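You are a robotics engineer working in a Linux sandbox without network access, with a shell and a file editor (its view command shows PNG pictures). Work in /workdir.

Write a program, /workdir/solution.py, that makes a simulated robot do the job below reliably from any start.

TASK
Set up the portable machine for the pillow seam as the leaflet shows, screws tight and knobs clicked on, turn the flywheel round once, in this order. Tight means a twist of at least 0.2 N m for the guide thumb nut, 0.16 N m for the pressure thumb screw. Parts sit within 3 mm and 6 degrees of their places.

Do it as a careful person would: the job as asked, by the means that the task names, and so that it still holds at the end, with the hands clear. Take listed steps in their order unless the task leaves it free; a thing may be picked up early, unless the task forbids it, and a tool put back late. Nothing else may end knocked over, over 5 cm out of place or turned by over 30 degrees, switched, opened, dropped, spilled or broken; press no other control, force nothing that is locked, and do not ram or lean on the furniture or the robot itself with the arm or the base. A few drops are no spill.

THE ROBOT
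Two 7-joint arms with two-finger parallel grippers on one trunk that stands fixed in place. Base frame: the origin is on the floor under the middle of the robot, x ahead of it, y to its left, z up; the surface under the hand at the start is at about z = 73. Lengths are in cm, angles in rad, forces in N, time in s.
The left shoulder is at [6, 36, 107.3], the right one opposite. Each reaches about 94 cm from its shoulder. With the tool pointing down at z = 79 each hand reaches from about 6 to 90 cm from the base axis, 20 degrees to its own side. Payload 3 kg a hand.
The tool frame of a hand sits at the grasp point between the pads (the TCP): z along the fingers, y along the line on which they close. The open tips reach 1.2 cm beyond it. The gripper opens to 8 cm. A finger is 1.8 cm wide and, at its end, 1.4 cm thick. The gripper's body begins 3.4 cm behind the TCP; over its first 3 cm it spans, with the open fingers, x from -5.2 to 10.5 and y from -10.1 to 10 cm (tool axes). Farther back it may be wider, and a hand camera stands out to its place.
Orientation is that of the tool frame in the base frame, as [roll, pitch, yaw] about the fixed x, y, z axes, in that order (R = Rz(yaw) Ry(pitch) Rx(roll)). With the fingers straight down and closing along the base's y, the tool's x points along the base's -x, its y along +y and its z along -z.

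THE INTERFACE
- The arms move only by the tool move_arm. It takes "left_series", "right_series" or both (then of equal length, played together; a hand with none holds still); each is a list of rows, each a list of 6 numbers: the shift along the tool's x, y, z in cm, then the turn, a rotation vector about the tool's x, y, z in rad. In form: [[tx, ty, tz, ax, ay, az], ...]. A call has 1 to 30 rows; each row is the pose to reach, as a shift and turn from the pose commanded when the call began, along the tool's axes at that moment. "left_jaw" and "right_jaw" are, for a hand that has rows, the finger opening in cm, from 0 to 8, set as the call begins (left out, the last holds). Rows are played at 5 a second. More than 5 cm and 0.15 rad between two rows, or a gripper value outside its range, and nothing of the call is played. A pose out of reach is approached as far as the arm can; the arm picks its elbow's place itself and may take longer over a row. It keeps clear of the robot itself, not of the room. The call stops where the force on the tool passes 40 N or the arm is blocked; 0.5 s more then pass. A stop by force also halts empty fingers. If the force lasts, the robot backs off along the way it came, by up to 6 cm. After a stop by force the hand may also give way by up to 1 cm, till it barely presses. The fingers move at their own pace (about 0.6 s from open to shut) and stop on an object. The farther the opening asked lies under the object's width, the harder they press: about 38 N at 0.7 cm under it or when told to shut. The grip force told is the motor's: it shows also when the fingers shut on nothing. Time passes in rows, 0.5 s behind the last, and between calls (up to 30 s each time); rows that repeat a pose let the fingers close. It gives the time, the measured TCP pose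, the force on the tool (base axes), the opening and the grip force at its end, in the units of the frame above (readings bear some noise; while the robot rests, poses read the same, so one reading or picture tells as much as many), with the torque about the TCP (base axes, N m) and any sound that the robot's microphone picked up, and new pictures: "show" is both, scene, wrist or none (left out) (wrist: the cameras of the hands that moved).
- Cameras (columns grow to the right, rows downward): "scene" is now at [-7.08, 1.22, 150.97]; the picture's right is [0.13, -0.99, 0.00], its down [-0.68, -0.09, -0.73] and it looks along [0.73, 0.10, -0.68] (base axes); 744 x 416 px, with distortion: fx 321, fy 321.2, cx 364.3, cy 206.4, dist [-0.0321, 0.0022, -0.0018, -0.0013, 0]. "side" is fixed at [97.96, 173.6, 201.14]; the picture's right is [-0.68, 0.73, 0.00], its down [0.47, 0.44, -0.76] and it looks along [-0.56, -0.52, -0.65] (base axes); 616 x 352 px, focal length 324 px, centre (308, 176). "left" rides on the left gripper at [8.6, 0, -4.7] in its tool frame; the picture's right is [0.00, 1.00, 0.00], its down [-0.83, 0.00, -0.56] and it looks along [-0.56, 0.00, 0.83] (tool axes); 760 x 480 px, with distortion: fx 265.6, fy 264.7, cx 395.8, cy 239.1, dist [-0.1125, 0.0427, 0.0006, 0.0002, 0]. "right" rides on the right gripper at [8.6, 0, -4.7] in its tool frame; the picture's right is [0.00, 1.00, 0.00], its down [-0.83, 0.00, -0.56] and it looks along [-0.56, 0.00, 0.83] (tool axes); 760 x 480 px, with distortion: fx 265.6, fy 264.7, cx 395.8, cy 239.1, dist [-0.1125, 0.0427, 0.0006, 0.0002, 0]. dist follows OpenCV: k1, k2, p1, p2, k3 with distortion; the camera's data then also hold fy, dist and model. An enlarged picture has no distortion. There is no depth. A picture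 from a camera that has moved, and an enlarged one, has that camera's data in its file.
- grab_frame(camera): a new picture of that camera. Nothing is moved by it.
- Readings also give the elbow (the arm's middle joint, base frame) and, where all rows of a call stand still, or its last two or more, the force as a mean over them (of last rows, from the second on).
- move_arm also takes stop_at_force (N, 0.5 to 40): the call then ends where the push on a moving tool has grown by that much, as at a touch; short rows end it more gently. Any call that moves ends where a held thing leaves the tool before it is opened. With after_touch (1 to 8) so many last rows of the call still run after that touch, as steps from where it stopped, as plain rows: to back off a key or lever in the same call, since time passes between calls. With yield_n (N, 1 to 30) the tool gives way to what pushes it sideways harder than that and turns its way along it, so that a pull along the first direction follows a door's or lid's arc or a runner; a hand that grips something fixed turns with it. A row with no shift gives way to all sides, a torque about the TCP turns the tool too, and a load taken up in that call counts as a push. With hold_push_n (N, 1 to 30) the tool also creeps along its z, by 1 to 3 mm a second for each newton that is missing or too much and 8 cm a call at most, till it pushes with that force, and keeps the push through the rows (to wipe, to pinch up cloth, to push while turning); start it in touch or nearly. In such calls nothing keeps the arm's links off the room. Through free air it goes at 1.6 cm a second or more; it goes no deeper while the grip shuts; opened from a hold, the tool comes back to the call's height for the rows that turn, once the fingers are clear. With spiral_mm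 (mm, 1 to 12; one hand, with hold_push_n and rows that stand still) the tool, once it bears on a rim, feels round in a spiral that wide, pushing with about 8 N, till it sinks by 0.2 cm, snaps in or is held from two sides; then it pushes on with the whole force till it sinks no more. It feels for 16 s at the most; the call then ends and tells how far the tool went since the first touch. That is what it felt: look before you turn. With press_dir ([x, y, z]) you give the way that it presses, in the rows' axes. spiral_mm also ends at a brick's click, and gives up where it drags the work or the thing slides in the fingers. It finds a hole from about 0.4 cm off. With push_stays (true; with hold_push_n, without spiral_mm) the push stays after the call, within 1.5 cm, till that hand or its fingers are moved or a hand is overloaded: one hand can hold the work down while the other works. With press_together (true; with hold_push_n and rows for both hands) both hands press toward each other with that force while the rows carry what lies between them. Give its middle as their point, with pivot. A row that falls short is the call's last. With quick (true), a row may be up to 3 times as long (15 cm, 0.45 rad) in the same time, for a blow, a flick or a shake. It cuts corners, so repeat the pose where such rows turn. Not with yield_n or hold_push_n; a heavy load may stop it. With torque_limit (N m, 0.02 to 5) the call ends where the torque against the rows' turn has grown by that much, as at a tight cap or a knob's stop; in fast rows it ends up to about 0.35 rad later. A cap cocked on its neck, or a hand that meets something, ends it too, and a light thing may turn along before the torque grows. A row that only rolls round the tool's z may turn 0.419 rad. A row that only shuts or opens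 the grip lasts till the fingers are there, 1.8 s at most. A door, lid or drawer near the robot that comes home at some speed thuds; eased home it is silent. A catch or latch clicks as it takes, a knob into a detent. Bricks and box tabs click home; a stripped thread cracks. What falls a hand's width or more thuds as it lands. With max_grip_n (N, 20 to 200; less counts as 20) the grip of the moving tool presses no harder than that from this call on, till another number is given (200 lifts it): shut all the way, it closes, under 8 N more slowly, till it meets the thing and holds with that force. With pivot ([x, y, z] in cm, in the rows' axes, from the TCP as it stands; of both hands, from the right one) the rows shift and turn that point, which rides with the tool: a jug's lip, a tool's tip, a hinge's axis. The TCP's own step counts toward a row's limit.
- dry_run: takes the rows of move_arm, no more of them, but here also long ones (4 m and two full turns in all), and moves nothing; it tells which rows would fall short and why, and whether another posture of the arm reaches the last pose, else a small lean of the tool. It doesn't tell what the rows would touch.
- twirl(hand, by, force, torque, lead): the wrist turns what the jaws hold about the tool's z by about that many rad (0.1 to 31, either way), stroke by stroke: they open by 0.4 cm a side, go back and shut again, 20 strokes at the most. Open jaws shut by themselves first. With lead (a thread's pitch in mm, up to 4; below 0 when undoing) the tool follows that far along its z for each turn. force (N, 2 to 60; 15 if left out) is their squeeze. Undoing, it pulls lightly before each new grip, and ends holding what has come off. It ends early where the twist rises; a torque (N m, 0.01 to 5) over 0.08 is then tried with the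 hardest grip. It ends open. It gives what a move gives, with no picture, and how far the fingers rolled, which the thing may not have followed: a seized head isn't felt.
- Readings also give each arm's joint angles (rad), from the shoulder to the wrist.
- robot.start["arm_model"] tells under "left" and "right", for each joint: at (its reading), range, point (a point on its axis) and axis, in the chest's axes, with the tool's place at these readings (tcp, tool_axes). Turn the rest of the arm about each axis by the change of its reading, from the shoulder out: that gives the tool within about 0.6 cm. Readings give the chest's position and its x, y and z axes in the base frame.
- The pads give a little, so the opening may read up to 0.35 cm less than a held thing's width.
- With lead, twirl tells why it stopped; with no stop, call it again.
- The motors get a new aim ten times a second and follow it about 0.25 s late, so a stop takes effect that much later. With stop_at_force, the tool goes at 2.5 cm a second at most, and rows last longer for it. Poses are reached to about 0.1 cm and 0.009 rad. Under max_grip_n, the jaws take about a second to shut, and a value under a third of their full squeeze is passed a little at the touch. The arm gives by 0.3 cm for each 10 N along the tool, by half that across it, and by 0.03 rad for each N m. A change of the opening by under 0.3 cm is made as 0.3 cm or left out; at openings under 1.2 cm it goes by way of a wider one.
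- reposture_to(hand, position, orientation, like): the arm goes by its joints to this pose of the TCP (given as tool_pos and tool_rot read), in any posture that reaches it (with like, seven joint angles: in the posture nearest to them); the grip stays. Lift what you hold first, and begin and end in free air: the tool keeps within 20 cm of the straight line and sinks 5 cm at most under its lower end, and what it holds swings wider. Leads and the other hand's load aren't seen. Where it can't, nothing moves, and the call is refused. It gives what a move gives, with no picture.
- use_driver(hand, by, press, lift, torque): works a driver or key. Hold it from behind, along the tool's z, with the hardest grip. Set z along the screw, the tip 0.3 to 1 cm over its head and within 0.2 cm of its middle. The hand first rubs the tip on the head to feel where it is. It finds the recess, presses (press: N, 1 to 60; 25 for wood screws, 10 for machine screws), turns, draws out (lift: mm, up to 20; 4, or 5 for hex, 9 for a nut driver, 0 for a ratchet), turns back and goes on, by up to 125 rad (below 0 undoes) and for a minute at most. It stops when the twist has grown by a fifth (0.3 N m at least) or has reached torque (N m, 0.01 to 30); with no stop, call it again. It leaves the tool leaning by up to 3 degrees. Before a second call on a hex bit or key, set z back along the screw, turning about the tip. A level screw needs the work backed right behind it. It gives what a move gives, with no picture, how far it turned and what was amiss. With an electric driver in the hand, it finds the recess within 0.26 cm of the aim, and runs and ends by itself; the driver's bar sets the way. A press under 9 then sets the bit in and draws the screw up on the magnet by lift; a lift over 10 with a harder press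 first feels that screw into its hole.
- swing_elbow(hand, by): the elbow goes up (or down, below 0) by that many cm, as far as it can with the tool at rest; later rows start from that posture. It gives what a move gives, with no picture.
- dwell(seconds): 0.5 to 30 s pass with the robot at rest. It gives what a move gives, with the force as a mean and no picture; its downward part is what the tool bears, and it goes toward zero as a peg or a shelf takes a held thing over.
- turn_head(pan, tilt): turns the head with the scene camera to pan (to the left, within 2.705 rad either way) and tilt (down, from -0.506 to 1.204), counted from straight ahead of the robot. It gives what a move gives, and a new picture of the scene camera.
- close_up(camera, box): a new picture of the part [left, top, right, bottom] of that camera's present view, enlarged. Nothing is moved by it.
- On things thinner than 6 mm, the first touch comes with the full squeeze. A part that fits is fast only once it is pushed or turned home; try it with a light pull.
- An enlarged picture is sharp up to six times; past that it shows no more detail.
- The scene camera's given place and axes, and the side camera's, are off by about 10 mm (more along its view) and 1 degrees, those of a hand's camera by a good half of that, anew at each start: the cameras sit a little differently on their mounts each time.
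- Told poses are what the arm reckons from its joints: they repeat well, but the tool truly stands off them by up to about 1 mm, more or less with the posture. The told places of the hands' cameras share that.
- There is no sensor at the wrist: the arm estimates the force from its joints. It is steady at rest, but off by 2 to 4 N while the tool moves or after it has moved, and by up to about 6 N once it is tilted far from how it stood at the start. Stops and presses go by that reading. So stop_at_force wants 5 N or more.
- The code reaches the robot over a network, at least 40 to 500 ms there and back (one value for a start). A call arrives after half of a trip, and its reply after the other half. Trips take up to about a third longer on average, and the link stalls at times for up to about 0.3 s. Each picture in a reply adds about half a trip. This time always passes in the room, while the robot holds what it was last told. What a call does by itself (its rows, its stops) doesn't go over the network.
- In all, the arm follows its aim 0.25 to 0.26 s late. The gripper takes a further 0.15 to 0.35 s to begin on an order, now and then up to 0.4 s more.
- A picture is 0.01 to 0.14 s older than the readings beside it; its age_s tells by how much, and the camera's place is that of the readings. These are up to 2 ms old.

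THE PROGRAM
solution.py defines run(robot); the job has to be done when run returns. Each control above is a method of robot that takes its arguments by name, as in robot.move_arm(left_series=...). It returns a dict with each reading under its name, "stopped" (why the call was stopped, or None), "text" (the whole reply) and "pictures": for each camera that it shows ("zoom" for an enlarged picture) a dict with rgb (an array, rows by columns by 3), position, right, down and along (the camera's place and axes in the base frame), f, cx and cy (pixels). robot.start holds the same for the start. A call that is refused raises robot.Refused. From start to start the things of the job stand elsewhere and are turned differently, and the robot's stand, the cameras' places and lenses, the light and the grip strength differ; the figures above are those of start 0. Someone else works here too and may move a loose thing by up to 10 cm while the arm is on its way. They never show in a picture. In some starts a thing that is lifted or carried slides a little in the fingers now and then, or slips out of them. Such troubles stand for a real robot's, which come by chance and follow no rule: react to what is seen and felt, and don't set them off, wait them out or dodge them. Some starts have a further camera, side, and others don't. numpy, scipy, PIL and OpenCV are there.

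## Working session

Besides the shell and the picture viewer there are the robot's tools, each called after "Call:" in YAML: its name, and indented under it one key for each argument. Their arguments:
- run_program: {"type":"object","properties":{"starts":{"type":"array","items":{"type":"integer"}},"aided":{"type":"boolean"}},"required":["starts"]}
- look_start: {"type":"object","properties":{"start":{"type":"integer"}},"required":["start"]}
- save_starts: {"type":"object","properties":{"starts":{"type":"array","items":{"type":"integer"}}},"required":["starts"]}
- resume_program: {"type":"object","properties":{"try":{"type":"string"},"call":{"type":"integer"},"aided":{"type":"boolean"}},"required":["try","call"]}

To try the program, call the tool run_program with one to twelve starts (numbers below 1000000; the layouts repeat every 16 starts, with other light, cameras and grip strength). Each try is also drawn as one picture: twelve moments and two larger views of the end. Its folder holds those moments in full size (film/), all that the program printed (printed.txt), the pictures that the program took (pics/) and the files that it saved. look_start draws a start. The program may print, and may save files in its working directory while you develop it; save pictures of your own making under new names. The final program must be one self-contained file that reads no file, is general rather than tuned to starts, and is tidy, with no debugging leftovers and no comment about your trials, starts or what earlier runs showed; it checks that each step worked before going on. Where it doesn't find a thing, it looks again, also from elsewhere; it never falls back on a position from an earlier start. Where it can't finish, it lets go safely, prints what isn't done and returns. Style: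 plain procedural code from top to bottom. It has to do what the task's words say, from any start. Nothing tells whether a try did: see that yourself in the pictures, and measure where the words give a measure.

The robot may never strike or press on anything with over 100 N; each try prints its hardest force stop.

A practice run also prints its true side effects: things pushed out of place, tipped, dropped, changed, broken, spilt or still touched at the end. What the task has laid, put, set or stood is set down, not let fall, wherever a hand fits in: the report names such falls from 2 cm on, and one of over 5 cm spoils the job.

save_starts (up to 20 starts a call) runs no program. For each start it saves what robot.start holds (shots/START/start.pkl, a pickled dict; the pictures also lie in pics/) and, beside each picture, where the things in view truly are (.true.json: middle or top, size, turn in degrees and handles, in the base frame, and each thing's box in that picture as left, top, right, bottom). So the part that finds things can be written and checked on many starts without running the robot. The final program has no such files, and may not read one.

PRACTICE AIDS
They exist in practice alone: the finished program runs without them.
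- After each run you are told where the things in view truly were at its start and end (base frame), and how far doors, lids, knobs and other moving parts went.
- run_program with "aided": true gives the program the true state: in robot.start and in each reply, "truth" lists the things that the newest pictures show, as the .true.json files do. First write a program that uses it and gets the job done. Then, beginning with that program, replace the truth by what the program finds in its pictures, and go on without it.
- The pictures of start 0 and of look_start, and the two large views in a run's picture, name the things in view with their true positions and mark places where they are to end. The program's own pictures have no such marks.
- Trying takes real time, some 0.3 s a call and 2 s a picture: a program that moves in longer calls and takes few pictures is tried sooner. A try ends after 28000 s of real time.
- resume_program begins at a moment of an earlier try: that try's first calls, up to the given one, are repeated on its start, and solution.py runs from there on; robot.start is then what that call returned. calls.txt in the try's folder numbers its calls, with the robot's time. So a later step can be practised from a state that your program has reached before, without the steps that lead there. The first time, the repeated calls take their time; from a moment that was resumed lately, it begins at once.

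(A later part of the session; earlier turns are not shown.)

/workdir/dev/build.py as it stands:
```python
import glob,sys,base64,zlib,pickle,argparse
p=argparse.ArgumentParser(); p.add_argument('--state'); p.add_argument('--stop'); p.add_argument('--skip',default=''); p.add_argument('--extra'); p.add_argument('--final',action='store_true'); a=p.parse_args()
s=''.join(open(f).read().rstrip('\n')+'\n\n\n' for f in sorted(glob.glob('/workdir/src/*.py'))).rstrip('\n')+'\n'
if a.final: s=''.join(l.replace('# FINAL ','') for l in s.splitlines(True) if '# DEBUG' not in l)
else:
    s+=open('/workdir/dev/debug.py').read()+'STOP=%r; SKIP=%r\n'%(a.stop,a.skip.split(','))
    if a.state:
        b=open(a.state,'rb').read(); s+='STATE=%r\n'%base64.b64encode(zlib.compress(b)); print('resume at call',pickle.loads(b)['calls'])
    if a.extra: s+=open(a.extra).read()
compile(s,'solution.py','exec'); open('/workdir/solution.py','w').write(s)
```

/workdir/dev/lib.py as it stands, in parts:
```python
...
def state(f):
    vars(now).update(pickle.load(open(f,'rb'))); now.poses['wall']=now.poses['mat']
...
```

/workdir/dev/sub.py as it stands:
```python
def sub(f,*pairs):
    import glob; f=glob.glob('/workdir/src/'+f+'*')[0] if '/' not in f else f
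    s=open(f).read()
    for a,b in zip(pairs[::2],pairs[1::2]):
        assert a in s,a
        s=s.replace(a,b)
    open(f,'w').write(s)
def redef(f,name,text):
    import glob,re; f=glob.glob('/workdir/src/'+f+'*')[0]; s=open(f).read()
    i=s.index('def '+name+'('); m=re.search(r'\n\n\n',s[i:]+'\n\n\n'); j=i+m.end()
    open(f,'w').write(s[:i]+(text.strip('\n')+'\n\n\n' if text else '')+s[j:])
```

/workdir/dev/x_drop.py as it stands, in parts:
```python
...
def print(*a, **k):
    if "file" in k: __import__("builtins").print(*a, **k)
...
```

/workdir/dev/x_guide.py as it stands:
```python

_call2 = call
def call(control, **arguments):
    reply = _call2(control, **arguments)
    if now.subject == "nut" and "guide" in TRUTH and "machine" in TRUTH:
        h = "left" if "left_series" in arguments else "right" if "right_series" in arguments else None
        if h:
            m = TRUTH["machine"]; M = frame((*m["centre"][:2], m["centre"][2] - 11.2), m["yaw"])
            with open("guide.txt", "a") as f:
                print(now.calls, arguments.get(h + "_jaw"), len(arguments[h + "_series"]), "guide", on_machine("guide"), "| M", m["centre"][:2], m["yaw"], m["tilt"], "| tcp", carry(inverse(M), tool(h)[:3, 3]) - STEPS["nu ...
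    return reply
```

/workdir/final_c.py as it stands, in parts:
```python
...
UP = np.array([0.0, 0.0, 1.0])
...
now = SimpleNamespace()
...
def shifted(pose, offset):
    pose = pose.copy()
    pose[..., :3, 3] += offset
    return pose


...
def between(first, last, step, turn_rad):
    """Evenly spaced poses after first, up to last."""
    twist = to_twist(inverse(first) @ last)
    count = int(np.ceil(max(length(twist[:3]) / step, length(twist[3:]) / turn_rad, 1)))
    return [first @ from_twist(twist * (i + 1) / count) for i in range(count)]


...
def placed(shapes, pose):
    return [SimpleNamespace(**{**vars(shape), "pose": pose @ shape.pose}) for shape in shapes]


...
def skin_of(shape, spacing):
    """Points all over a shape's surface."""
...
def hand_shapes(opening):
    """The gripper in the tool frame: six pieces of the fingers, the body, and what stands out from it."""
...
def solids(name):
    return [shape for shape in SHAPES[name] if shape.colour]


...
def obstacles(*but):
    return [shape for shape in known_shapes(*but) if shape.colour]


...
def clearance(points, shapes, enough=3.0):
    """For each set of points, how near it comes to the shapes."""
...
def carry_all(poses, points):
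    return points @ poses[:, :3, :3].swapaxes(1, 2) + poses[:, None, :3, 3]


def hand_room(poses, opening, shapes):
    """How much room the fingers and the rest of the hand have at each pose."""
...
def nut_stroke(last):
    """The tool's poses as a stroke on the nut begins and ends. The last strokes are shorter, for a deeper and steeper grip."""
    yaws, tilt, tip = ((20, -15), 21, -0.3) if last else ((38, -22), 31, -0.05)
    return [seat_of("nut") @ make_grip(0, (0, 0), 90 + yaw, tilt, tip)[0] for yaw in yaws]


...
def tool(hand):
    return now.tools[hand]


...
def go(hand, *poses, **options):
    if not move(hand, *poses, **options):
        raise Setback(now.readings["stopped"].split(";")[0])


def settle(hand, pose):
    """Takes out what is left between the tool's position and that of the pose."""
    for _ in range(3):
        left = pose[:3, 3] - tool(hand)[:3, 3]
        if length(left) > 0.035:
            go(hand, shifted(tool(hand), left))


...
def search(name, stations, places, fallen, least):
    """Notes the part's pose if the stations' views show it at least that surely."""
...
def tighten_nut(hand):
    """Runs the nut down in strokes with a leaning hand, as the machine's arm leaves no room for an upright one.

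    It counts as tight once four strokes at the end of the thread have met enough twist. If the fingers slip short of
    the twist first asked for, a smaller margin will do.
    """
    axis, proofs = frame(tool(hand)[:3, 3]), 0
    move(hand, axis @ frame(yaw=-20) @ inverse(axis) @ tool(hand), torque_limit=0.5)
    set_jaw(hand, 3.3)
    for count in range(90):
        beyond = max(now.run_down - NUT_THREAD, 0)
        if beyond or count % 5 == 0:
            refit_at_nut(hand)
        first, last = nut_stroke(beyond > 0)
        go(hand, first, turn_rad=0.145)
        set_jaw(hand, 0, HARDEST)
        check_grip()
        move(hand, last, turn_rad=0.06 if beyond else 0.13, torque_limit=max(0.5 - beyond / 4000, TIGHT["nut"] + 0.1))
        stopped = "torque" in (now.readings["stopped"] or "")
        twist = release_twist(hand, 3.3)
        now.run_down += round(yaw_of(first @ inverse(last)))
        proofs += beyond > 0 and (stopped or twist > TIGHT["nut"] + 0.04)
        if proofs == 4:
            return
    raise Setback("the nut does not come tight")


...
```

```bash
cd /workdir && sed -E 's/  +/ /g; s/\[ /[/g; s/ \]/]/g; s/ tilt 0//' runs/055_start202/guide.txt | sed -n '18,95p' | cut -c1-150; echo ...;  sed -E 's/  +/ /g; s/\[ /[/g; s/ \]/]/g; s/ tilt 0//' runs/055_start202/guide.txt | awk 'NR>95 && NR%8==0' | cut -c1-150
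```

```text
360 None 3 guide [-0.16 -0.07 -0.11] yaw 0 | M [64.2, 2.0] -100.0 0 | tcp [0.03 -0.29 3.1] [1.9, 2.7, -1.9] 2.51
361 None 3 guide [-0.16 -0.07 -0.11] yaw 0 | M [64.2, 2.0] -100.0 0 | tcp [0.04 -0.19 3.07] [1.8, 2.5, -1.5] 2.51
362 None 11 guide [-0.14 -0.17 -0.11] yaw 0 | M [64.2, 2.0] -100.0 0 | tcp [0. -0.18 1.75] [1.2, 1.2, -0.5] 2.5
363 None 10 guide [-0.14 -0.17 -0.11] yaw 0 | M [64.2, 2.0] -100.0 0 | tcp [0. -0.18 1.74] [-0.3, 1.6, 5.9] 2.5
364 None 5 guide [-0.14 -0.17 -0.11] yaw 0 | M [64.2, 2.0] -100.0 0 | tcp [-0.03 -0.19 1.74] [0.0, 1.6, 3.7] 2.5
365 3.3 5 guide [-0.14 -0.17 -0.11] yaw 0 | M [64.2, 2.0] -100.0 0 | tcp [-0.03 -0.19 1.74] [-0.2, 2.0, -0.9] 3.3
367 None 8 guide [-0.14 -0.17 -0.11] yaw 0 | M [64.2, 2.0] -100.0 0 | tcp [0.01 -0.23 0.98] [-2.0, 2.5, -0.8] 3.3
368 0.0 5 guide [-0.14 -0.17 -0.11] yaw 0 | M [64.2, 2.0] -100.0 0 | tcp [0.07 -0.22 1.] [-0.9, 0.2, -0.6] 2.46
369 None 10 guide [-0.14 -0.17 -0.11] yaw 0 | M [64.2, 2.0] -100.0 0 | tcp [-0.04 -0.2 0.99] [0.1, -3.2, -3.9] 2.46
370 3.3 5 guide [-0.14 -0.17 -0.11] yaw 0 | M [64.2, 2.0] -100.0 0 | tcp [-0.04 -0.2 0.99] [1.0, 1.7, 0.0] 3.26
371 None 10 guide [-0.14 -0.17 -0.11] yaw 0 | M [64.2, 2.0] -100.0 0 | tcp [-0.3 -0.35 1.45] [-5.7, 3.9, -4.5] 3.28
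372 0.0 5 guide [-0.19 -0.08 -0.11] yaw -1 | M [64.1, 2.1] -99.0 0 | tcp [-0.02 -0.11 1.43] [-4.0, -2.4, -1.6] 2.46
373 None 10 guide [-0.19 -0.08 -0.11] yaw -1 | M [64.1, 2.1] -99.0 0 | tcp [-0.11 -0.09 1.42] [-4.2, -2.0, 2.8] 2.46
374 3.3 5 guide [-0.19 -0.08 -0.11] yaw -1 | M [64.1, 2.1] -99.0 0 | tcp [-0.1 -0.09 1.42] [1.9, 2.1, -1.9] 3.26
375 None 10 guide [-0.19 -0.08 -0.11] yaw -1 | M [64.1, 2.1] -99.0 0 | tcp [-0.36 0.01 1.19] [-7.9, 3.3, -2.3] 3.26
376 0.0 5 guide [-0.19 -0.08 -0.11] yaw -1 | M [64.1, 2.2] -99.0 0 | tcp [-0.1 0.04 1.18] [-5.5, 1.4, -1.0] 2.5
377 None 10 guide [-0.19 -0.08 -0.11] yaw -1 | M [64.1, 2.2] -99.0 0 | tcp [-0.01 -0.02 1.17] [-3.3, -1.6, -1.0] 2.47
378 3.3 5 guide [-0.19 -0.08 -0.11] yaw -1 | M [64.1, 2.2] -99.0 0 | tcp [-0.01 -0.02 1.17] [0.9, 1.7, -1.5] 3.28
379 None 10 guide [-0.09 -0.07 -0.11] yaw -1 | M [64.1, 2.2] -99.0 0 | tcp [-0.26 -0.01 1.36] [-5.9, 3.6, -3.8] 3.28
380 0.0 5 guide [-0.19 -0.08 -0.11] yaw -1 | M [64.1, 2.2] -99.0 0 | tcp [-0.05 0.05 1.37] [-4.5, 1.1, -0.3] 2.47
381 None 10 guide [-0.19 -0.08 -0.11] yaw -1 | M [64.1, 2.2] -99.0 0 | tcp [-0.03 0.01 1.32] [-2.8, -3.2, 0.4] 2.46
382 3.3 5 guide [-0.19 -0.08 -0.11] yaw -1 | M [64.1, 2.2] -99.0 0 | tcp [-0.03 -0. 1.32] [2.0, 1.0, -1.7] 3.26
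383 None 10 guide [-0.19 -0.08 -0.11] yaw -1 | M [64.1, 2.2] -99.0 0 | tcp [-0.25 -0. 1.12] [-4.1, 3.6, -5.7] 3.26
384 0.0 5 guide [-0.19 -0.08 -0.11] yaw -1 | M [64.1, 2.2] -99.0 0 | tcp [-0.09 0.02 1.1] [-3.8, 0.7, -0.5] 2.48
385 None 10 guide [-0.19 -0.08 -0.11] yaw 0 | M [64.1, 2.2] -99.0 0 | tcp [-0.02 0.07 1.1] [-2.4, 0.3, -6.3] 2.47
386 3.3 5 guide [-0.19 -0.08 -0.11] yaw 0 | M [64.1, 2.2] -99.0 0 | tcp [-0.02 0.07 1.1] [1.0, 2.8, -0.7] 3.28
388 None 10 guide [-0.19 -0.08 -0.11] yaw 0 | M [64.1, 2.2] -99.0 0 | tcp [-0.26 -0.41 1.6] [-4.8, 0.3, -2.1] 3.28
389 0.0 5 guide [-0.19 -0.08 -0.11] yaw 0 | M [64.1, 2.4] -99.0 0 | tcp [0.16 -0.33 1.59] [-3.1, -3.5, -1.0] 2.46
390 None 10 guide [-0.19 -0.08 -0.11] yaw 0 | M [64.1, 2.4] -99.0 0 | tcp [-0.14 -0.32 1.58] [-7.1, -1.3, 5.5] 2.45
391 3.3 5 guide [-0.19 -0.08 -0.11] yaw 0 | M [64.1, 2.4] -99.0 0 | tcp [-0.13 -0.32 1.58] [-0.2, 1.0, -2.1] 3.25
392 None 10 guide [-0.19 -0.08 -0.11] yaw 0 | M [64.1, 2.4] -99.0 0 | tcp [-0.26 -0.24 1.05] [0.2, 1.4, -1.9] 3.25
393 0.0 5 guide [-0.19 -0.08 -0.11] yaw 0 | M [64.1, 2.5] -99.0 0 | tcp [0.01 -0.21 1.05] [0.9, -2.1, -1.0] 2.47
394 None 10 guide [-0.2 0.02 -0.11] yaw 0 | M [64.0, 2.5] -99.0 0 | tcp [-0.12 -0.14 1.07] [-1.0, 1.8, -8.8] 2.46
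395 3.3 5 guide [-0.2 0.02 -0.11] yaw 0 | M [64.0, 2.5] -99.0 0 | tcp [-0.12 -0.14 1.06] [1.5, 2.2, -1.1] 3.26
396 None 10 guide [-0.2 0.02 -0.11] yaw 0 | M [64.0, 2.5] -99.0 0 | tcp [0.05 -0.35 1.47] [-3.8, 2.2, -0.9] 3.26
397 0.0 5 guide [-0.2 0.02 -0.11] yaw 0 | M [64.0, 2.5] -99.0 0 | tcp [0.16 -0.3 1.46] [-2.8, -0.1, -0.5] 2.46
398 None 10 guide [-0.2 0.02 -0.11] yaw 0 | M [64.0, 2.5] -99.0 0 | tcp [-0.18 -0.34 1.45] [-7.6, 6.2, 3.7] 2.45
399 3.3 5 guide [-0.2 0.02 -0.11] yaw 0 | M [64.0, 2.5] -99.0 0 | tcp [-0.18 -0.34 1.46] [0.2, 2.3, -1.2] 3.25
400 None 10 guide [-0.19 -0.08 -0.11] yaw 1 | M [64.0, 2.5] -99.0 0 | tcp [0.18 -0.13 1.06] [-2.5, 4.3, -2.6] 3.25
401 0.0 5 guide [-0.19 -0.08 -0.11] yaw 1 | M [64.0, 2.5] -99.0 0 | tcp [0.08 -0.17 1.05] [-5.2, 4.7, -1.1] 2.46
402 None 11 guide [-0.19 -0.08 -0.11] yaw 1 | M [64.0, 2.5] -99.0 0 | tcp [-0.1 -0.2 1.07] [-2.5, 5.7, -4.9] 2.46
403 3.3 5 guide [-0.19 -0.08 -0.11] yaw 1 | M [64.0, 2.5] -99.0 0 | tcp [-0.1 -0.2 1.07] [1.8, 1.7, -1.4] 3.26
404 None 10 guide [-0.19 -0.08 -0.11] yaw 1 | M [64.0, 2.5] -99.0 0 | tcp [0.23 -0.2 1.52] [-7.2, 4.5, -2.2] 3.26
405 0.0 5 guide [-0.07 -0.16 -0.11] yaw 1 | M [64.1, 2.5] -99.0 0 | tcp [0.16 -0.35 1.49] [-6.3, 4.2, -0.9] 2.45
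406 None 10 guide [-0.07 -0.16 -0.11] yaw 1 | M [64.1, 2.5] -99.0 0 | tcp [-0.12 -0.37 1.48] [-6.8, 8.5, 5.4] 2.45
407 3.3 5 guide [-0.07 -0.16 -0.11] yaw 1 | M [64.1, 2.5] -99.0 0 | tcp [-0.12 -0.37 1.48] [1.2, 1.2, -0.5] 3.25
409 None 10 guide [-0.07 -0.16 -0.11] yaw 1 | M [64.1, 2.5] -99.0 0 | tcp [0.16 -0.24 1.15] [-2.7, 3.4, -4.9] 3.25
410 0.0 5 guide [-0.07 -0.16 -0.11] yaw 1 | M [64.1, 2.5] -99.0 0 | tcp [0.11 -0.26 1.15] [-3.9, 3.9, -2.1] 2.46
411 None 10 guide [-0.07 -0.16 -0.11] yaw 1 | M [64.1, 2.5] -99.0 0 | tcp [-0.1 -0.29 1.13] [-2.6, 0.2, -1.8] 2.46
412 3.3 5 guide [-0.07 -0.16 -0.11] yaw 1 | M [64.1, 2.5] -99.0 0 | tcp [-0.2 -0.19 1.37] [1.0, 0.6, -1.1] 3.26
413 None 10 guide [-0.07 -0.16 -0.11] yaw 1 | M [64.1, 2.5] -99.0 0 | tcp [-0.21 -0.43 1.31] [-2.5, 2.9, -1.7] 3.26
414 0.0 5 guide [-0.19 -0.08 -0.11] yaw 1 | M [64.0, 2.6] -99.0 0 | tcp [0.15 -0.31 1.3] [-2.1, -3.7, -0.4] 2.45
415 None 10 guide [-0.19 -0.08 -0.11] yaw 1 | M [64.0, 2.6] -99.0 0 | tcp [-0.16 -0.34 1.28] [-1.9, -2.3, -0.5] 2.45
416 3.3 5 guide [-0.19 -0.08 -0.11] yaw 1 | M [64.0, 2.6] -99.0 0 | tcp [-0.14 -0.35 1.28] [0.7, 0.3, -1.3] 3.25
417 None 10 guide [-0.19 -0.08 -0.11] yaw 1 | M [64.0, 2.6] -99.0 0 | tcp [-0.34 -0.24 1.25] [-3.0, 1.3, -1.0] 3.28
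418 0.0 5 guide [-0.07 -0.16 -0.11] yaw 1 | M [64.0, 2.8] -99.0 0 | tcp [0.1 -0.16 1.2] [-1.7, -3.3, -1.4] 2.51
419 None 10 guide [-0.09 -0.07 -0.11] yaw 1 | M [63.9, 2.8] -99.0 0 | tcp [0.05 -0.08 1.22] [1.6, -2.7, -1.1] 2.51
420 3.3 5 guide [-0.09 -0.07 -0.11] yaw 1 | M [63.9, 2.8] -99.0 0 | tcp [0.05 -0.08 1.22] [0.9, 1.4, -1.6] 3.31
421 None 10 guide [-0.09 -0.07 -0.11] yaw 1 | M [63.9, 2.8] -99.0 0 | tcp [-0.14 -0.24 1.42] [-3.5, 1.6, -0.8] 3.31
422 0.0 5 guide [-0.22 -0.09 -0.11] yaw 1 | M [63.9, 2.8] -98.0 0 | tcp [-0.03 -0.16 1.4] [-1.6, -2.5, -0.7] 2.51
423 None 10 guide [-0.22 -0.09 -0.11] yaw 1 | M [63.9, 2.8] -98.0 0 | tcp [-0.13 -0.1 1.36] [-4.6, 2.0, 0.9] 2.51
424 3.3 5 guide [-0.22 -0.09 -0.11] yaw 1 | M [63.9, 2.8] -98.0 0 | tcp [-0.12 -0.11 1.36] [0.9, 2.7, -1.0] 3.31
425 None 10 guide [-0.22 -0.09 -0.11] yaw 1 | M [63.9, 2.8] -98.0 0 | tcp [-0.22 -0.07 1.15] [-4.2, 4.0, -4.6] 3.31
426 0.0 5 guide [-0.12 -0.08 -0.11] yaw 1 | M [63.9, 2.9] -98.0 0 | tcp [-0.01 -0.06 1.13] [-2.7, 0.9, -2.7] 2.51
427 None 10 guide [-0.12 -0.08 -0.11] yaw 1 | M [63.9, 2.9] -98.0 0 | tcp [0.01 -0.04 1.14] [-3.8, 2.6, -2.8] 2.5
428 3.3 5 guide [-0.12 -0.08 -0.11] yaw 1 | M [63.9, 2.9] -98.0 0 | tcp [-0.01 0.09 1.45] [0.5, 2.3, -1.0] 3.3
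430 None 10 guide [-0.12 -0.08 -0.11] yaw 1 | M [63.9, 2.9] -98.0 0 | tcp [-0.12 -0.3 1.26] [0.0, 1.5, -0.6] 3.3
431 0.0 5 guide [-0.22 -0.09 -0.11] yaw 1 | M [63.8, 2.9] -98.0 0 | tcp [0.03 -0.2 1.22] [1.7, -1.9, -0.9] 2.5
432 None 10 guide [-0.22 -0.09 -0.11] yaw 1 | M [63.8, 2.9] -98.0 0 | tcp [-0.12 -0.21 1.21] [0.8, -3.9, -1.8] 2.5
433 3.3 5 guide [-0.22 -0.09 -0.11] yaw 1 | M [63.8, 2.9] -98.0 0 | tcp [-0.12 -0.21 1.21] [0.6, 0.8, -1.8] 3.29
434 None 10 guide [-0.22 -0.09 -0.11] yaw 1 | M [63.8, 2.9] -98.0 0 | tcp [-0.34 -0.25 1.37] [-2.2, 0.3, -1.4] 3.32
435 0.0 5 guide [-0.12 -0.08 -0.11] yaw 1 | M [63.8, 3.1] -98.0 0 | tcp [0.04 -0.17 1.35] [-1.1, -2.2, -0.9] 2.45
436 None 10 guide [-0.12 -0.08 -0.11] yaw 1 | M [63.8, 3.1] -98.0 0 | tcp [-0.08 -0.14 1.33] [2.2, -3.8, 1.1] 2.45
437 3.3 5 guide [-0.12 -0.08 -0.11] yaw 1 | M [63.8, 3.1] -98.0 0 | tcp [-0.07 -0.15 1.33] [2.5, 1.1, -0.7] 3.25
438 None 10 guide [-0.12 -0.08 -0.11] yaw 1 | M [63.8, 3.1] -98.0 0 | tcp [-0.17 -0.22 1.29] [-0.7, 1.2, -2.9] 3.25
439 0.0 5 guide [-0.12 -0.08 -0.11] yaw 1 | M [63.8, 3.2] -98.0 0 | tcp [0.14 -0.22 1.2] [-0.7, -0.6, -0.7] 2.46
440 None 10 guide [-0.12 -0.08 -0.11] yaw 1 | M [63.8, 3.2] -98.0 0 | tcp [-0.05 -0.23 1.19] [-2.5, 1.4, -2.4] 2.46
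441 3.3 5 guide [-0.12 -0.08 -0.11] yaw 1 | M [63.8, 3.2] -98.0 0 | tcp [-0.14 -0.14 1.28] [-0.1, 3.0, -1.3] 3.26
...
442 None 10 guide [-0.12 -0.08 -0.11] yaw 1 | M [63.8, 3.2] -98.0 0 | tcp [0.17 -0.23 1.3] [-2.0, 1.5, -2.0] 3.26
451 None 10 guide [-0.12 -0.08 -0.11] yaw 1 | M [63.8, 3.2] -98.0 0 | tcp [0.24 -0.19 1.3] [-3.5, 2.2, -1.4] 3.25
459 None 10 guide [-0.11 -0.18 -0.11] yaw 1 | M [63.8, 3.2] -98.0 0 | tcp [-0.3 -0.38 1.49] [0.1, -2.4, -2.4] 3.34
467 None 10 guide [-0.27 -0. -0.11] yaw 1 | M [63.6, 3.4] -97.0 0 | tcp [-0.23 -0.18 1.46] [-4.3, 2.9, -1.7] 3.26
476 None 10 guide [-0.14 -0.19 -0.11] yaw 2 | M [63.5, 3.6] -97.0 0 | tcp [-0.26 -0.21 1.37] [-0.3, 1.1, -1.7] 3.26
484 None 10 guide [-0.24 -0.2 -0.11] yaw 3 | M [63.4, 3.7] -97.0 0 | tcp [0.07 -0.07 1.22] [-1.6, 1.0, -1.4] 3.26
493 None 10 guide [-0.25 -0.1 -0.11] yaw 3 | M [63.4, 3.7] -97.0 0 | tcp [0.2 -0.07 1.29] [-2.9, 2.8, -0.4] 3.25
501 None 10 guide [-0.3 -0.01 -0.11] yaw 3 | M [63.3, 3.7] -96.0 0 | tcp [-0.39 -0.14 1.23] [1.5, 1.8, -0.7] 3.25
509 None 10 guide [-0.3 -0.01 -0.11] yaw 3 | M [63.2, 3.9] -96.0 0 | tcp [0. 0.01 1.16] [1.0, 1.4, -0.9] 3.25
518 None 10 guide [-0.3 -0.01 -0.11] yaw 3 | M [63.2, 3.9] -96.0 0 | tcp [-0.15 -0.19 1.22] [1.3, 2.8, -2.3] 3.34
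528 None 7 guide [-0.3 -0.01 -0.11] yaw 3 | M [63.1, 4.0] -96.0 0 | tcp [-0.26 -0.08 0.86] [0.8, 0.8, 0.5] 3.26
538 None 7 guide [-0.3 -0.01 -0.11] yaw 3 | M [63.0, 4.2] -96.0 0 | tcp [-0.05 -0.12 0.92] [0.8, 1.8, -0.2] 3.25
548 None 7 guide [-0.3 -0.01 -0.11] yaw 3 | M [63.0, 4.2] -96.0 0 | tcp [-0.18 -0.11 0.95] [1.3, 2.2, -1.2] 3.25
558 None 7 guide [-0.29 -0.11 -0.11] yaw 3 | M [63.0, 4.3] -96.0 0 | tcp [-0.21 -0.06 0.96] [0.0, 0.9, -0.5] 3.25
```

```bash
cd /workdir && python3 - <<'EOF'
import re
L=open('runs/055_start202/guide.txt').read().splitlines(); prev=None
for i,l in enumerate(L):
    m=re.search(r'yaw (-?\d+) tilt \d+ \| M \[.*?\] (-?\d+)',l); k=(int(m[1])+int(m[2]),int(m[2]))
    if prev and k!=prev: print('guide world',k[0],'machine',k[1],'|',re.sub(r' +',' ',l)[:150])
    prev=k
EOF
grep -n "def hand_shapes" -A16 src/20_shapes.py
```

```text
guide world -100 machine -99 | 372 0.0 5 guide [-0.19 -0.08 -0.11] yaw -1 tilt 0 | M [64.1, 2.1] -99.0 0 | tcp [-0.02 -0.11 1.43] [-4.0, -2.4, -1.6] 2.46
guide world -99 machine -99 | 385 None 10 guide [-0.19 -0.08 -0.11] yaw 0 tilt 0 | M [64.1, 2.2] -99.0 0 | tcp [-0.02 0.07 1.1 ] [-2.4, 0.3, -6.3] 2.47
guide world -98 machine -99 | 400 None 10 guide [-0.19 -0.08 -0.11] yaw 1 tilt 0 | M [64.0, 2.5] -99.0 0 | tcp [ 0.18 -0.13 1.06] [-2.5, 4.3, -2.6] 3.25
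guide world -97 machine -98 | 422 0.0 5 guide [-0.22 -0.09 -0.11] yaw 1 tilt 0 | M [63.9, 2.8] -98.0 0 | tcp [-0.03 -0.16 1.4 ] [-1.6, -2.5, -0.7] 2.51
guide world -96 machine -97 | 460 0.0 5 guide [-0.15 -0.09 -0.11] yaw 1 tilt 0 | M [63.7, 3.4] -97.0 0 | tcp [-0. -0.13 1.47] [0.9, -3.9, -0.4] 2.5
guide world -95 machine -97 | 472 None 10 guide [-0.15 -0.09 -0.11] yaw 2 tilt 0 | M [63.6, 3.5] -97.0 0 | tcp [-0.28 -0.06 1.17] [1.5, 0.9, -1.5] 3.25
guide world -94 machine -97 | 482 None 10 guide [-0.25 -0.1 -0.11] yaw 3 tilt 0 | M [63.4, 3.7] -97.0 0 | tcp [0.12 0.04 1.16] [0.5, -0.3, -1.5] 2.46
guide world -93 machine -97 | 497 None 10 guide [-0.24 -0.2 -0.11] yaw 4 tilt 0 | M [63.4, 3.7] -97.0 0 | tcp [-0.1 -0.22 1.21] [0.3, 1.1, 0.2] 3.25
guide world -93 machine -96 | 498 0.0 5 guide [-0.29 -0.11 -0.11] yaw 3 tilt 0 | M [63.4, 3.7] -96.0 0 | tcp [-0.07 -0.13 1.23] [-1.9, 1.1, 0.6] 2.45
guide world -93 machine -97 | 559 0.0 5 guide [-0.34 -0.21 -0.11] yaw 4 tilt 0 | M [63.0, 4.3] -97.0 0 | tcp [ 0.01 -0.12 0.96] [1.5, -2.1, -1.4] 2.47
107:def hand_shapes(opening):
108-    """The gripper in the tool frame: six pieces of the fingers, the body, and what stands out from it."""
109-    gap = opening / 2
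110-    finger = [block((-0.9, 0.9), (gap, gap + 1.45), (-0.6, 1.2), "black"),
111-              block((-1.0, 1.0), (gap + 0.1, gap + 2.1), (-1.6, -0.6), "white"),
112-              block((-1.05, 1.05), (gap + 0.6, gap + 2.7), (-3.4, -1.6), "white")]
113-    return finger + placed(finger, frame(yaw=180)) + [
114-        block((-2.1, 2.1), (-10.4, 10.4), (-11, -3.4), "white"),
115-        block((-5.25, 3.2), (-2.2, 2.2), (-11, -4.6), "black"),
116-        block((3.2, 10.6), (-1.6, 1.6), (-9.5, -5.0), "black"),
117-        block((-2.5, 2.5), (-9, 9), (-14.5, -11), "white"),
118-        drum(4.5, (-17, -11), "white")]
119-
120-
```

```bash
cd /workdir && cat > /tmp/e.py <<'EOF'
exec(open('dev/sub.py').read())
sub('60','''        go(hand, first, turn_rad=0.145)
''','''        go(hand, first, turn_rad=0.145)
        settle(hand, first)
''')
EOF
python3 /tmp/e.py; python3 dev/build.py --state runs/050_start202/state_nut.pkl --stop extension --extra dev/x_guide.py; cat > dev/guide.py <<'EOF'
import re,sys
L=open('runs/%s/guide.txt'%sys.argv[1]).read().splitlines(); prev=None
cl=lambda l:re.sub(r' +',' ',l).replace('[ ','[').replace(' ]',']').replace(' tilt 0','')[:150]
for i,l in enumerate(L):
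    m=re.search(r'yaw (-?\d+) tilt \d+ \| M \[.*?\] (-?\d+)',l); k=(int(m[1])+int(m[2]),int(m[2]))
    if k!=prev: print(k,cl(l))
    prev=k
print(cl(L[-1]))
if len(sys.argv)>2:
    for l in L[int(sys.argv[2]):int(sys.argv[3])]: print(cl(l))
EOF
```

```text
resume at call 333
```

Call:
resume_program:
  try: "050_start202"
  call: 333
  aided: true

```text
start 202: the program ran to its end; ended at 1303 s after 373 calls; force stops 0; side effects: none; picture: runs/056_start202/film.png
truly, at the start (base frame, cm): portable machine middle [59.0, 1.4, 84.2], turned -8.0 degrees; bobbin case middle [46.8, 28.0, 74.4], turned -90.0 degrees; wound bobbin middle [50.1, 34.5, 74.3], turned -108.0 degrees; throat plate middle [56.3, 28.5, 74.7], turned -90.0 degrees; bobbin cover middle [46.8, 39.7, 74.5], turned -90.0 degrees; half-inch edge guide middle [81.6, 20.0, 73.6], turned -67.0 degrees; bed extension middle [64.2, 39.0, 75.6], turned -90.0 degrees; spool felt middle [63.3, -29.2, 74.7], turned -91.0 degrees; top spool middle [53.1, -38.6, 75.9], turned 126.0 degrees; spare bobbin middle [48.2, -37.0, 74.3], turned -91.0 degrees; guide thumb nut middle [52.5, 38.5, 74.4], turned -90.0 degrees; pressure thumb screw middle [76.6, -37.9, 73.8], turned 163.0 degrees; tension knob middle [47.9, -21.6, 73.8], turned -9.0 degrees; width knob middle [74.3, -20.3, 73.8], turned -58.0 degrees; spool holder pin middle [62.3, -38.6, 74.5], turned -82.0 degrees; spool cap middle [48.6, -16.0, 73.6], turned 37.0 degrees
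truly, at the end (base frame, cm): portable machine middle [63.1, 3.2, 84.2], turned -96.0 degrees; throat plate middle [62.5, 12.8, 78.4], turned -96.0 degrees; bobbin cover middle [60.9, 13.0, 79.0], turned -96.0 degrees; half-inch edge guide middle [60.9, 8.6, 78.8], turned -92.0 degrees; bed extension middle [64.2, 39.0, 75.6], turned -90.0 degrees; spool felt middle [63.3, -29.2, 74.7], turned -91.0 degrees; top spool middle [53.1, -38.6, 75.9], turned 126.0 degrees; spare bobbin middle [48.2, -37.0, 74.3], turned -91.0 degrees; guide thumb nut middle [58.5, 7.0, 79.9], turned -37.0 degrees; pressure thumb screw middle [76.6, -37.9, 73.8], turned 163.0 degrees; tension knob middle [47.9, -21.6, 73.8], turned -9.0 degrees; width knob middle [74.3, -20.3, 73.8], turned -58.0 degrees; spool holder pin middle [62.3, -38.6, 74.5], turned -82.0 degrees; spool cap middle [48.6, -16.0, 73.6], turned 37.0 degrees; flywheel middle [63.0, -16.1, 89.8], turned to -0.0 degrees (shut 0.0, open 360.0); bed parts tray middle [58.0, 33.5, 73.7], turned -90.0 degrees
truly, parts that move: flywheel turns from 0 (shut) to 360 (open) degrees: -0 at the start, -0 to -0 on the way, -0 at the end; portable needle bar slides from -30 (shut) to 2 (open) mm: -0.1 at the start, -0.1 to -0.1 on the way, -0.1 at the end
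```

```bash
cd /workdir && python3 dev/guide.py $(ls runs | tail -1) 40 85
```

```text
(-100, -100) 334 None 9 guide [-0.16 -0.07 -0.11] yaw 0 | M [64.2, 2.0] -100.0 0 | tcp [-0.66 -5.29 27.24] [-1.3, -0.9, -0.2] 6.23
(-99, -100) 381 None 10 guide [-0.14 -0.17 -0.11] yaw 1 | M [64.2, 2.0] -100.0 0 | tcp [-0.26 -0.18 1.32] [-7.1, 4.3, -2.7] 3.28
(-99, -99) 386 None 10 guide [-0.2 0.02 -0.11] yaw 0 | M [64.1, 2.0] -99.0 0 | tcp [-0.06 0. 1.16] [-2.5, -0.6, 0.3] 2.46
(-98, -99) 388 None 10 guide [-0.3 0. -0.11] yaw 1 | M [64.1, 2.0] -99.0 0 | tcp [-0.14 -0.14 1.15] [-4.3, 3.8, -4.0] 3.26
(-97, -99) 413 0.0 5 guide [-0.19 -0.08 -0.11] yaw 2 | M [64.0, 2.2] -99.0 0 | tcp [0.11 -0.15 1.28] [-0.4, -0.8, -1.4] 2.48
(-97, -98) 466 None 10 guide [-0.23 0.01 -0.11] yaw 1 | M [63.9, 2.4] -98.0 0 | tcp [-0.1 -0.11 1.23] [0.0, 0.2, -2.2] 2.46
(-96, -98) 486 0.0 5 guide [-0.23 0.01 -0.11] yaw 2 | M [63.8, 2.5] -98.0 0 | tcp [0.09 -0.18 1.24] [-2.8, 1.4, -0.9] 2.45
(-96, -97) 513 0.0 5 guide [-0.25 -0.1 -0.11] yaw 1 | M [63.8, 2.6] -97.0 0 | tcp [0.04 -0.17 1.22] [2.0, -2.7, -1.9] 2.46
(-95, -97) 517 0.0 5 guide [-0.27 -0. -0.11] yaw 2 | M [63.7, 2.6] -97.0 0 | tcp [0.01 -0.13 1.24] [-2.4, 1.6, -1.0] 2.45
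(-94, -97) 571 None 10 guide [-0.25 -0.1 -0.11] yaw 3 | M [63.5, 2.9] -97.0 0 | tcp [-0.05 -0.24 1.14] [-2.1, 3.7, -1.0] 3.25
(-94, -96) 582 0.0 5 guide [-0.19 -0.1 -0.11] yaw 2 | M [63.4, 3.0] -96.0 0 | tcp [-0. -0.06 1.16] [-1.3, -1.4, -0.4] 2.45
(-93, -96) 607 None 10 guide [-0.29 -0.11 -0.11] yaw 3 | M [63.2, 3.0] -96.0 0 | tcp [-0.28 -0.19 1.31] [1.1, 1.4, -1.6] 3.25
(-92, -96) 615 None 8 guide [-0.29 -0.11 -0.11] yaw 4 | M [63.2, 3.0] -96.0 0 | tcp [-0.26 -0.15 1.07] [1.4, 1.5, -1.6] 3.25
705 None 11 guide [-0.29 -0.11 -0.11] yaw 4 | M [63.1, 3.2] -96.0 0 | tcp [0.42 -3.73 11.06] [1.1, 2.0, -0.6] 4.06
384 None 3 guide [-0.14 -0.17 -0.11] yaw 1 | M [64.2, 2.0] -100.0 0 | tcp [-0.05 -0.2 1.19] [-5.3, 5.9, -2.4] 3.28
385 0.0 5 guide [-0.14 -0.17 -0.11] yaw 1 | M [64.2, 2.0] -100.0 0 | tcp [0.02 -0.12 1.2] [-5.6, 4.6, 0.0] 2.5
386 None 10 guide [-0.2 0.02 -0.11] yaw 0 | M [64.1, 2.0] -99.0 0 | tcp [-0.06 0. 1.16] [-2.5, -0.6, 0.3] 2.46
387 3.3 5 guide [-0.2 0.02 -0.11] yaw 0 | M [64.1, 2.0] -99.0 0 | tcp [-0.28 0.11 1.28] [0.2, 1.2, -0.4] 3.26
388 None 10 guide [-0.3 0. -0.11] yaw 1 | M [64.1, 2.0] -99.0 0 | tcp [-0.14 -0.14 1.15] [-4.3, 3.8, -4.0] 3.26
389 None 3 guide [-0.3 0. -0.11] yaw 1 | M [64.1, 2.0] -99.0 0 | tcp [-0.18 -0.06 1.18] [-5.1, 3.3, -5.0] 3.26
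390 None 3 guide [-0.29 -0.1 -0.11] yaw 1 | M [64.2, 2.0] -99.0 0 | tcp [-0.19 -0.13 1.2] [-6.2, 3.1, -4.8] 3.26
391 0.0 5 guide [-0.29 -0.1 -0.11] yaw 1 | M [64.2, 2.0] -99.0 0 | tcp [-0.1 -0.07 1.18] [-6.4, 0.8, -1.2] 2.47
392 None 10 guide [-0.3 0. -0.11] yaw 1 | M [64.1, 2.0] -99.0 0 | tcp [-0.07 0.04 1.17] [-5.5, -2.2, -0.5] 2.46
393 3.3 5 guide [-0.3 0. -0.11] yaw 1 | M [64.1, 2.0] -99.0 0 | tcp [-0.07 0.04 1.17] [0.1, 1.4, -0.7] 3.26
394 None 10 guide [-0.29 -0.1 -0.11] yaw 1 | M [64.2, 2.0] -99.0 0 | tcp [-0.47 -0.19 1.34] [-5.4, 3.5, -3.8] 3.3
395 None 3 guide [-0.29 -0.1 -0.11] yaw 1 | M [64.2, 2.0] -99.0 0 | tcp [-0.33 -0.12 1.26] [-6.6, 7.1, -2.3] 3.26
396 None 3 guide [-0.29 -0.1 -0.11] yaw 1 | M [64.2, 2.0] -99.0 0 | tcp [-0.23 -0.09 1.2] [-6.7, 6.8, -2.4] 3.26
397 None 3 guide [-0.29 -0.1 -0.11] yaw 1 | M [64.2, 2.0] -99.0 0 | tcp [-0.22 -0.07 1.22] [-6.4, 6.8, -2.9] 3.26
398 0.0 5 guide [-0.29 -0.1 -0.11] yaw 1 | M [64.2, 2.0] -99.0 0 | tcp [-0.06 -0.11 1.24] [-6.6, 4.7, -1.7] 2.5
399 None 10 guide [-0.19 -0.08 -0.11] yaw 1 | M [64.1, 2.1] -99.0 0 | tcp [0.06 0.11 1.19] [-1.6, -1.6, -0.4] 2.46
400 3.3 5 guide [-0.19 -0.08 -0.11] yaw 1 | M [64.1, 2.1] -99.0 0 | tcp [0.06 0.11 1.19] [0.5, 1.5, -0.5] 3.26
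402 None 10 guide [-0.19 -0.08 -0.11] yaw 1 | M [64.1, 2.1] -99.0 0 | tcp [-0.24 -0.3 1.36] [-4.3, 2.2, -3.5] 3.29
403 None 3 guide [-0.19 -0.08 -0.11] yaw 1 | M [64.1, 2.1] -99.0 0 | tcp [-0.23 -0.26 1.34] [-4.9, 3.4, -2.8] 3.26
404 None 3 guide [-0.19 -0.08 -0.11] yaw 1 | M [64.1, 2.1] -99.0 0 | tcp [-0.15 -0.26 1.22] [-3.0, 3.0, -2.1] 3.26
405 None 3 guide [-0.19 -0.08 -0.11] yaw 1 | M [64.1, 2.1] -99.0 0 | tcp [-0.21 -0.27 1.28] [-2.7, 1.3, -2.9] 3.26
406 0.0 5 guide [-0.29 -0.1 -0.11] yaw 1 | M [64.1, 2.1] -99.0 0 | tcp [0.04 -0.19 1.22] [-0.4, -3.3, -1.7] 2.46
407 None 10 guide [-0.27 -0.2 -0.11] yaw 1 | M [64.1, 2.1] -99.0 0 | tcp [-0.06 -0.21 1.23] [4.0, -4.2, -1.3] 2.46
408 3.3 5 guide [-0.27 -0.2 -0.11] yaw 1 | M [64.1, 2.1] -99.0 0 | tcp [-0.05 -0.22 1.23] [1.4, 2.3, -1.4] 3.26
409 None 10 guide [-0.27 -0.2 -0.11] yaw 1 | M [64.1, 2.1] -99.0 0 | tcp [-0.37 -0.34 1.43] [-1.7, -2.1, -2.2] 3.32
410 None 3 guide [-0.27 -0.2 -0.11] yaw 1 | M [64.1, 2.1] -99.0 0 | tcp [-0.38 -0.25 1.26] [-2.5, 2.9, -1.1] 3.26
411 None 3 guide [-0.27 -0.2 -0.11] yaw 1 | M [64.1, 2.1] -99.0 0 | tcp [-0.2 -0.27 1.23] [-1.5, 4.1, -2.1] 3.26
412 None 3 guide [-0.27 -0.2 -0.11] yaw 1 | M [64.1, 2.1] -99.0 0 | tcp [-0.19 -0.29 1.26] [-1.5, 4.4, -3.2] 3.26
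413 0.0 5 guide [-0.19 -0.08 -0.11] yaw 2 | M [64.0, 2.2] -99.0 0 | tcp [0.11 -0.15 1.28] [-0.4, -0.8, -1.4] 2.48
414 None 10 guide [-0.19 -0.08 -0.11] yaw 2 | M [64.0, 2.2] -99.0 0 | tcp [0.03 -0.12 1.25] [2.6, -5.0, -1.7] 2.46
415 3.3 5 guide [-0.19 -0.08 -0.11] yaw 2 | M [64.0, 2.2] -99.0 0 | tcp [0.03 -0.12 1.25] [1.3, 1.4, -1.5] 3.26
416 None 10 guide [-0.19 -0.08 -0.11] yaw 2 | M [64.0, 2.2] -99.0 0 | tcp [-0.29 -0.28 1.25] [-1.5, 0.1, -1.5] 3.3
417 None 3 guide [-0.19 -0.08 -0.11] yaw 2 | M [64.0, 2.2] -99.0 0 | tcp [-0.27 -0.23 1.25] [-4.6, 6.2, -2.8] 3.26
418 None 3 guide [-0.19 -0.08 -0.11] yaw 2 | M [64.0, 2.2] -99.0 0 | tcp [-0.19 -0.15 1.2] [-5.8, 6.5, -3.7] 3.26
419 None 3 guide [-0.19 -0.08 -0.11] yaw 2 | M [64.0, 2.2] -99.0 0 | tcp [-0.09 -0.19 1.21] [-5.5, 7.8, -4.4] 3.26
420 0.0 5 guide [-0.19 -0.08 -0.11] yaw 2 | M [64.0, 2.2] -99.0 0 | tcp [0.07 -0.12 1.22] [-4.0, 4.2, 0.5] 2.5
421 None 10 guide [-0.19 -0.08 -0.11] yaw 2 | M [64.0, 2.2] -99.0 0 | tcp [0.04 -0.08 1.24] [-2.0, 1.4, -1.5] 2.48
422 3.3 5 guide [-0.19 -0.08 -0.11] yaw 2 | M [64.0, 2.2] -99.0 0 | tcp [0. 0. 1.42] [1.4, 0.5, -1.6] 3.28
423 None 10 guide [-0.19 -0.08 -0.11] yaw 2 | M [64.0, 2.2] -99.0 0 | tcp [-0.06 -0.23 1.27] [-1.5, 1.5, -1.6] 3.28
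424 None 3 guide [-0.19 -0.08 -0.11] yaw 2 | M [64.0, 2.2] -99.0 0 | tcp [-0.06 -0.23 1.27] [-1.1, 1.5, -1.8] 3.28
425 None 3 guide [-0.19 -0.08 -0.11] yaw 2 | M [64.0, 2.2] -99.0 0 | tcp [-0.06 -0.18 1.27] [-2.1, 0.8, -2.0] 3.28
426 0.0 5 guide [-0.19 -0.08 -0.11] yaw 2 | M [64.0, 2.2] -99.0 0 | tcp [0.05 -0.13 1.25] [-1.8, -1.3, -1.3] 2.46
427 None 10 guide [-0.19 -0.08 -0.11] yaw 2 | M [64.0, 2.2] -99.0 0 | tcp [-0.02 -0.13 1.27] [-0.9, -2.1, -1.7] 2.46
428 3.3 5 guide [-0.19 -0.08 -0.11] yaw 2 | M [64.0, 2.2] -99.0 0 | tcp [-0.01 -0.13 1.27] [0.8, 2.4, -1.8] 3.26
429 None 10 guide [-0.19 -0.08 -0.11] yaw 2 | M [64.0, 2.2] -99.0 0 | tcp [-0.3 -0.23 1.23] [-4.5, 3.0, -2.5] 3.28
```

```bash
cd /workdir && diff -r src src_054; cat > /tmp/n.py <<'EOF'
exec(open('dev/lib.py').read())
state('runs/050_start202/state_nut.pkl')
sh=obstacles('nut')
for last in (False,True):
    a,b=nut_stroke(last)
    path=np.array([a,*between(a,b,4,0.1)])
    for up in (0,0.3,0.5,0.8,1.2):
        f,bd=hand_room(shifted(path,up*UP),3.3,sh)
        fing=carry_all(shifted(path,up*UP),np.vstack([skin_of(s,0.2) for s in hand_shapes(3.3)[:6]]))
        print(last,up,'body',bd.round(2),'to guide',clearance(fing,placed(solids('guide'),now.poses['guide'])).round(2))
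EOF
python3 /tmp/n.py
```

```text
diff -r src/60_work.py src_054/60_work.py
344d343
<         settle(hand, first)
False 0 body [-0.59 -0.1   0.62  1.07  1.18  1.31  1.47  1.64  1.46  1.3   0.95  0.12] to guide [0.32 0.32 0.32 0.32 0.32 0.32 0.32 0.32 0.32 0.32 0.32 0.32]
False 0.3 body [-0.73 -0.1   0.41  0.92  1.05  1.2   1.37  1.55  1.36  1.19  0.95  0.12] to guide [0.62 0.62 0.62 0.62 0.62 0.62 0.62 0.62 0.62 0.62 0.62 0.62]
False 0.5 body [-0.93 -0.1   0.36  0.87  1.    1.16  1.33  1.52  1.32  1.14  0.95  0.12] to guide [0.82 0.82 0.82 0.82 0.82 0.82 0.82 0.82 0.82 0.82 0.82 0.82]
False 0.8 body [-1.03 -0.3   0.36  0.86  0.99  1.15  1.33  1.51  1.31  1.14  0.95  0.12] to guide [1.12 1.12 1.12 1.12 1.12 1.12 1.12 1.12 1.12 1.12 1.12 1.12]
False 1.2 body [-1.03 -0.57  0.23  0.84  0.99  1.15  1.33  1.51  1.31  1.14  0.95  0.12] to guide [1.52 1.52 1.52 1.52 1.52 1.52 1.52 1.52 1.52 1.52 1.52 1.52]
True 0 body [0.43 0.49 0.58 0.71 0.86 0.71 0.58 0.49] to guide [0.11 0.11 0.11 0.11 0.11 0.11 0.11 0.11]
True 0.3 body [0.21 0.32 0.45 0.6  0.78 0.6  0.45 0.32] to guide [0.41 0.41 0.41 0.41 0.41 0.41 0.41 0.41]
True 0.5 body [0.2  0.31 0.44 0.6  0.78 0.6  0.44 0.31] to guide [0.61 0.61 0.61 0.61 0.61 0.61 0.61 0.61]
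True 0.8 body [0.2  0.31 0.44 0.6  0.7  0.6  0.44 0.31] to guide [0.91 0.91 0.91 0.91 0.91 0.91 0.91 0.91]
True 1.2 body [0.17 0.17 0.18 0.28 0.43 0.28 0.18 0.17] to guide [1.31 1.31 1.31 1.31 1.31 1.31 1.31 1.31]
```

```bash
cd /workdir && cat > /tmp/e.py <<'EOF'
exec(open('dev/sub.py').read())
sub('60','''        go(hand, first, turn_rad=0.145)
        settle(hand, first)
''','''        back = [tool(hand), *between(tool(hand), first, 4, 0.14)[:-1]]
        go(hand, *shifted(np.array(back), 0.5 * UP), first, turn_rad=0.145)    # lifted, so as not to brush the guide
''')
EOF
python3 /tmp/e.py; python3 dev/build.py --state runs/050_start202/state_nut.pkl --stop extension --extra dev/x_guide.py
```

```text
resume at call 333
```

Call:
resume_program:
  try: "050_start202"
  call: 333
  aided: true

```text
start 202: the program ran to its end; ended at 1115 s after 224 calls; force stops 0; side effects: none; picture: runs/057_start202/film.png
truly, at the start (base frame, cm): portable machine middle [59.0, 1.4, 84.2], turned -8.0 degrees; bobbin case middle [46.8, 28.0, 74.4], turned -90.0 degrees; wound bobbin middle [50.1, 34.5, 74.3], turned -108.0 degrees; throat plate middle [56.3, 28.5, 74.7], turned -90.0 degrees; bobbin cover middle [46.8, 39.7, 74.5], turned -90.0 degrees; half-inch edge guide middle [81.6, 20.0, 73.6], turned -67.0 degrees; bed extension middle [64.2, 39.0, 75.6], turned -90.0 degrees; spool felt middle [63.3, -29.2, 74.7], turned -91.0 degrees; top spool middle [53.1, -38.6, 75.9], turned 126.0 degrees; spare bobbin middle [48.2, -37.0, 74.3], turned -91.0 degrees; guide thumb nut middle [52.5, 38.5, 74.4], turned -90.0 degrees; pressure thumb screw middle [76.6, -37.9, 73.8], turned 163.0 degrees; tension knob middle [47.9, -21.6, 73.8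], turned -9.0 degrees; width knob middle [74.3, -20.3, 73.8], turned -58.0 degrees; spool holder pin middle [62.3, -38.6, 74.5], turned -82.0 degrees; spool cap middle [48.6, -16.0, 73.6], turned 37.0 degrees
truly, at the end (base frame, cm): portable machine middle [63.4, 3.8, 84.2], turned -97.0 degrees; throat plate middle [63.0, 13.4, 78.4], turned -97.0 degrees; bobbin cover middle [61.3, 13.7, 79.0], turned -97.0 degrees; half-inch edge guide middle [61.3, 9.1, 78.8], turned -97.0 degrees; bed extension middle [64.2, 39.0, 75.6], turned -90.0 degrees; spool felt middle [63.3, -29.2, 74.7], turned -91.0 degrees; top spool middle [53.1, -38.6, 75.9], turned 126.0 degrees; spare bobbin middle [48.2, -37.0, 74.3], turned -91.0 degrees; guide thumb nut middle [58.9, 7.7, 79.9], turned -37.0 degrees; pressure thumb screw middle [76.6, -37.9, 73.8], turned 163.0 degrees; tension knob middle [47.9, -21.6, 73.8], turned -9.0 degrees; width knob middle [74.3, -20.3, 73.8], turned -58.0 degrees; spool holder pin middle [62.3, -38.6, 74.5], turned -82.0 degrees; spool cap middle [48.6, -16.0, 73.6], turned 37.0 degrees; flywheel middle [62.9, -15.5, 89.8], turned to -0.0 degrees (shut 0.0, open 360.0); bed parts tray middle [58.0, 33.5, 73.7], turned -90.0 degrees
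truly, parts that move: flywheel turns from 0 (shut) to 360 (open) degrees: -0 at the start, -0 to -0 on the way, -0 at the end; portable needle bar slides from -30 (shut) to 2 (open) mm: -0.1 at the start, -0.1 to -0.1 on the way, -0.1 at the end
```

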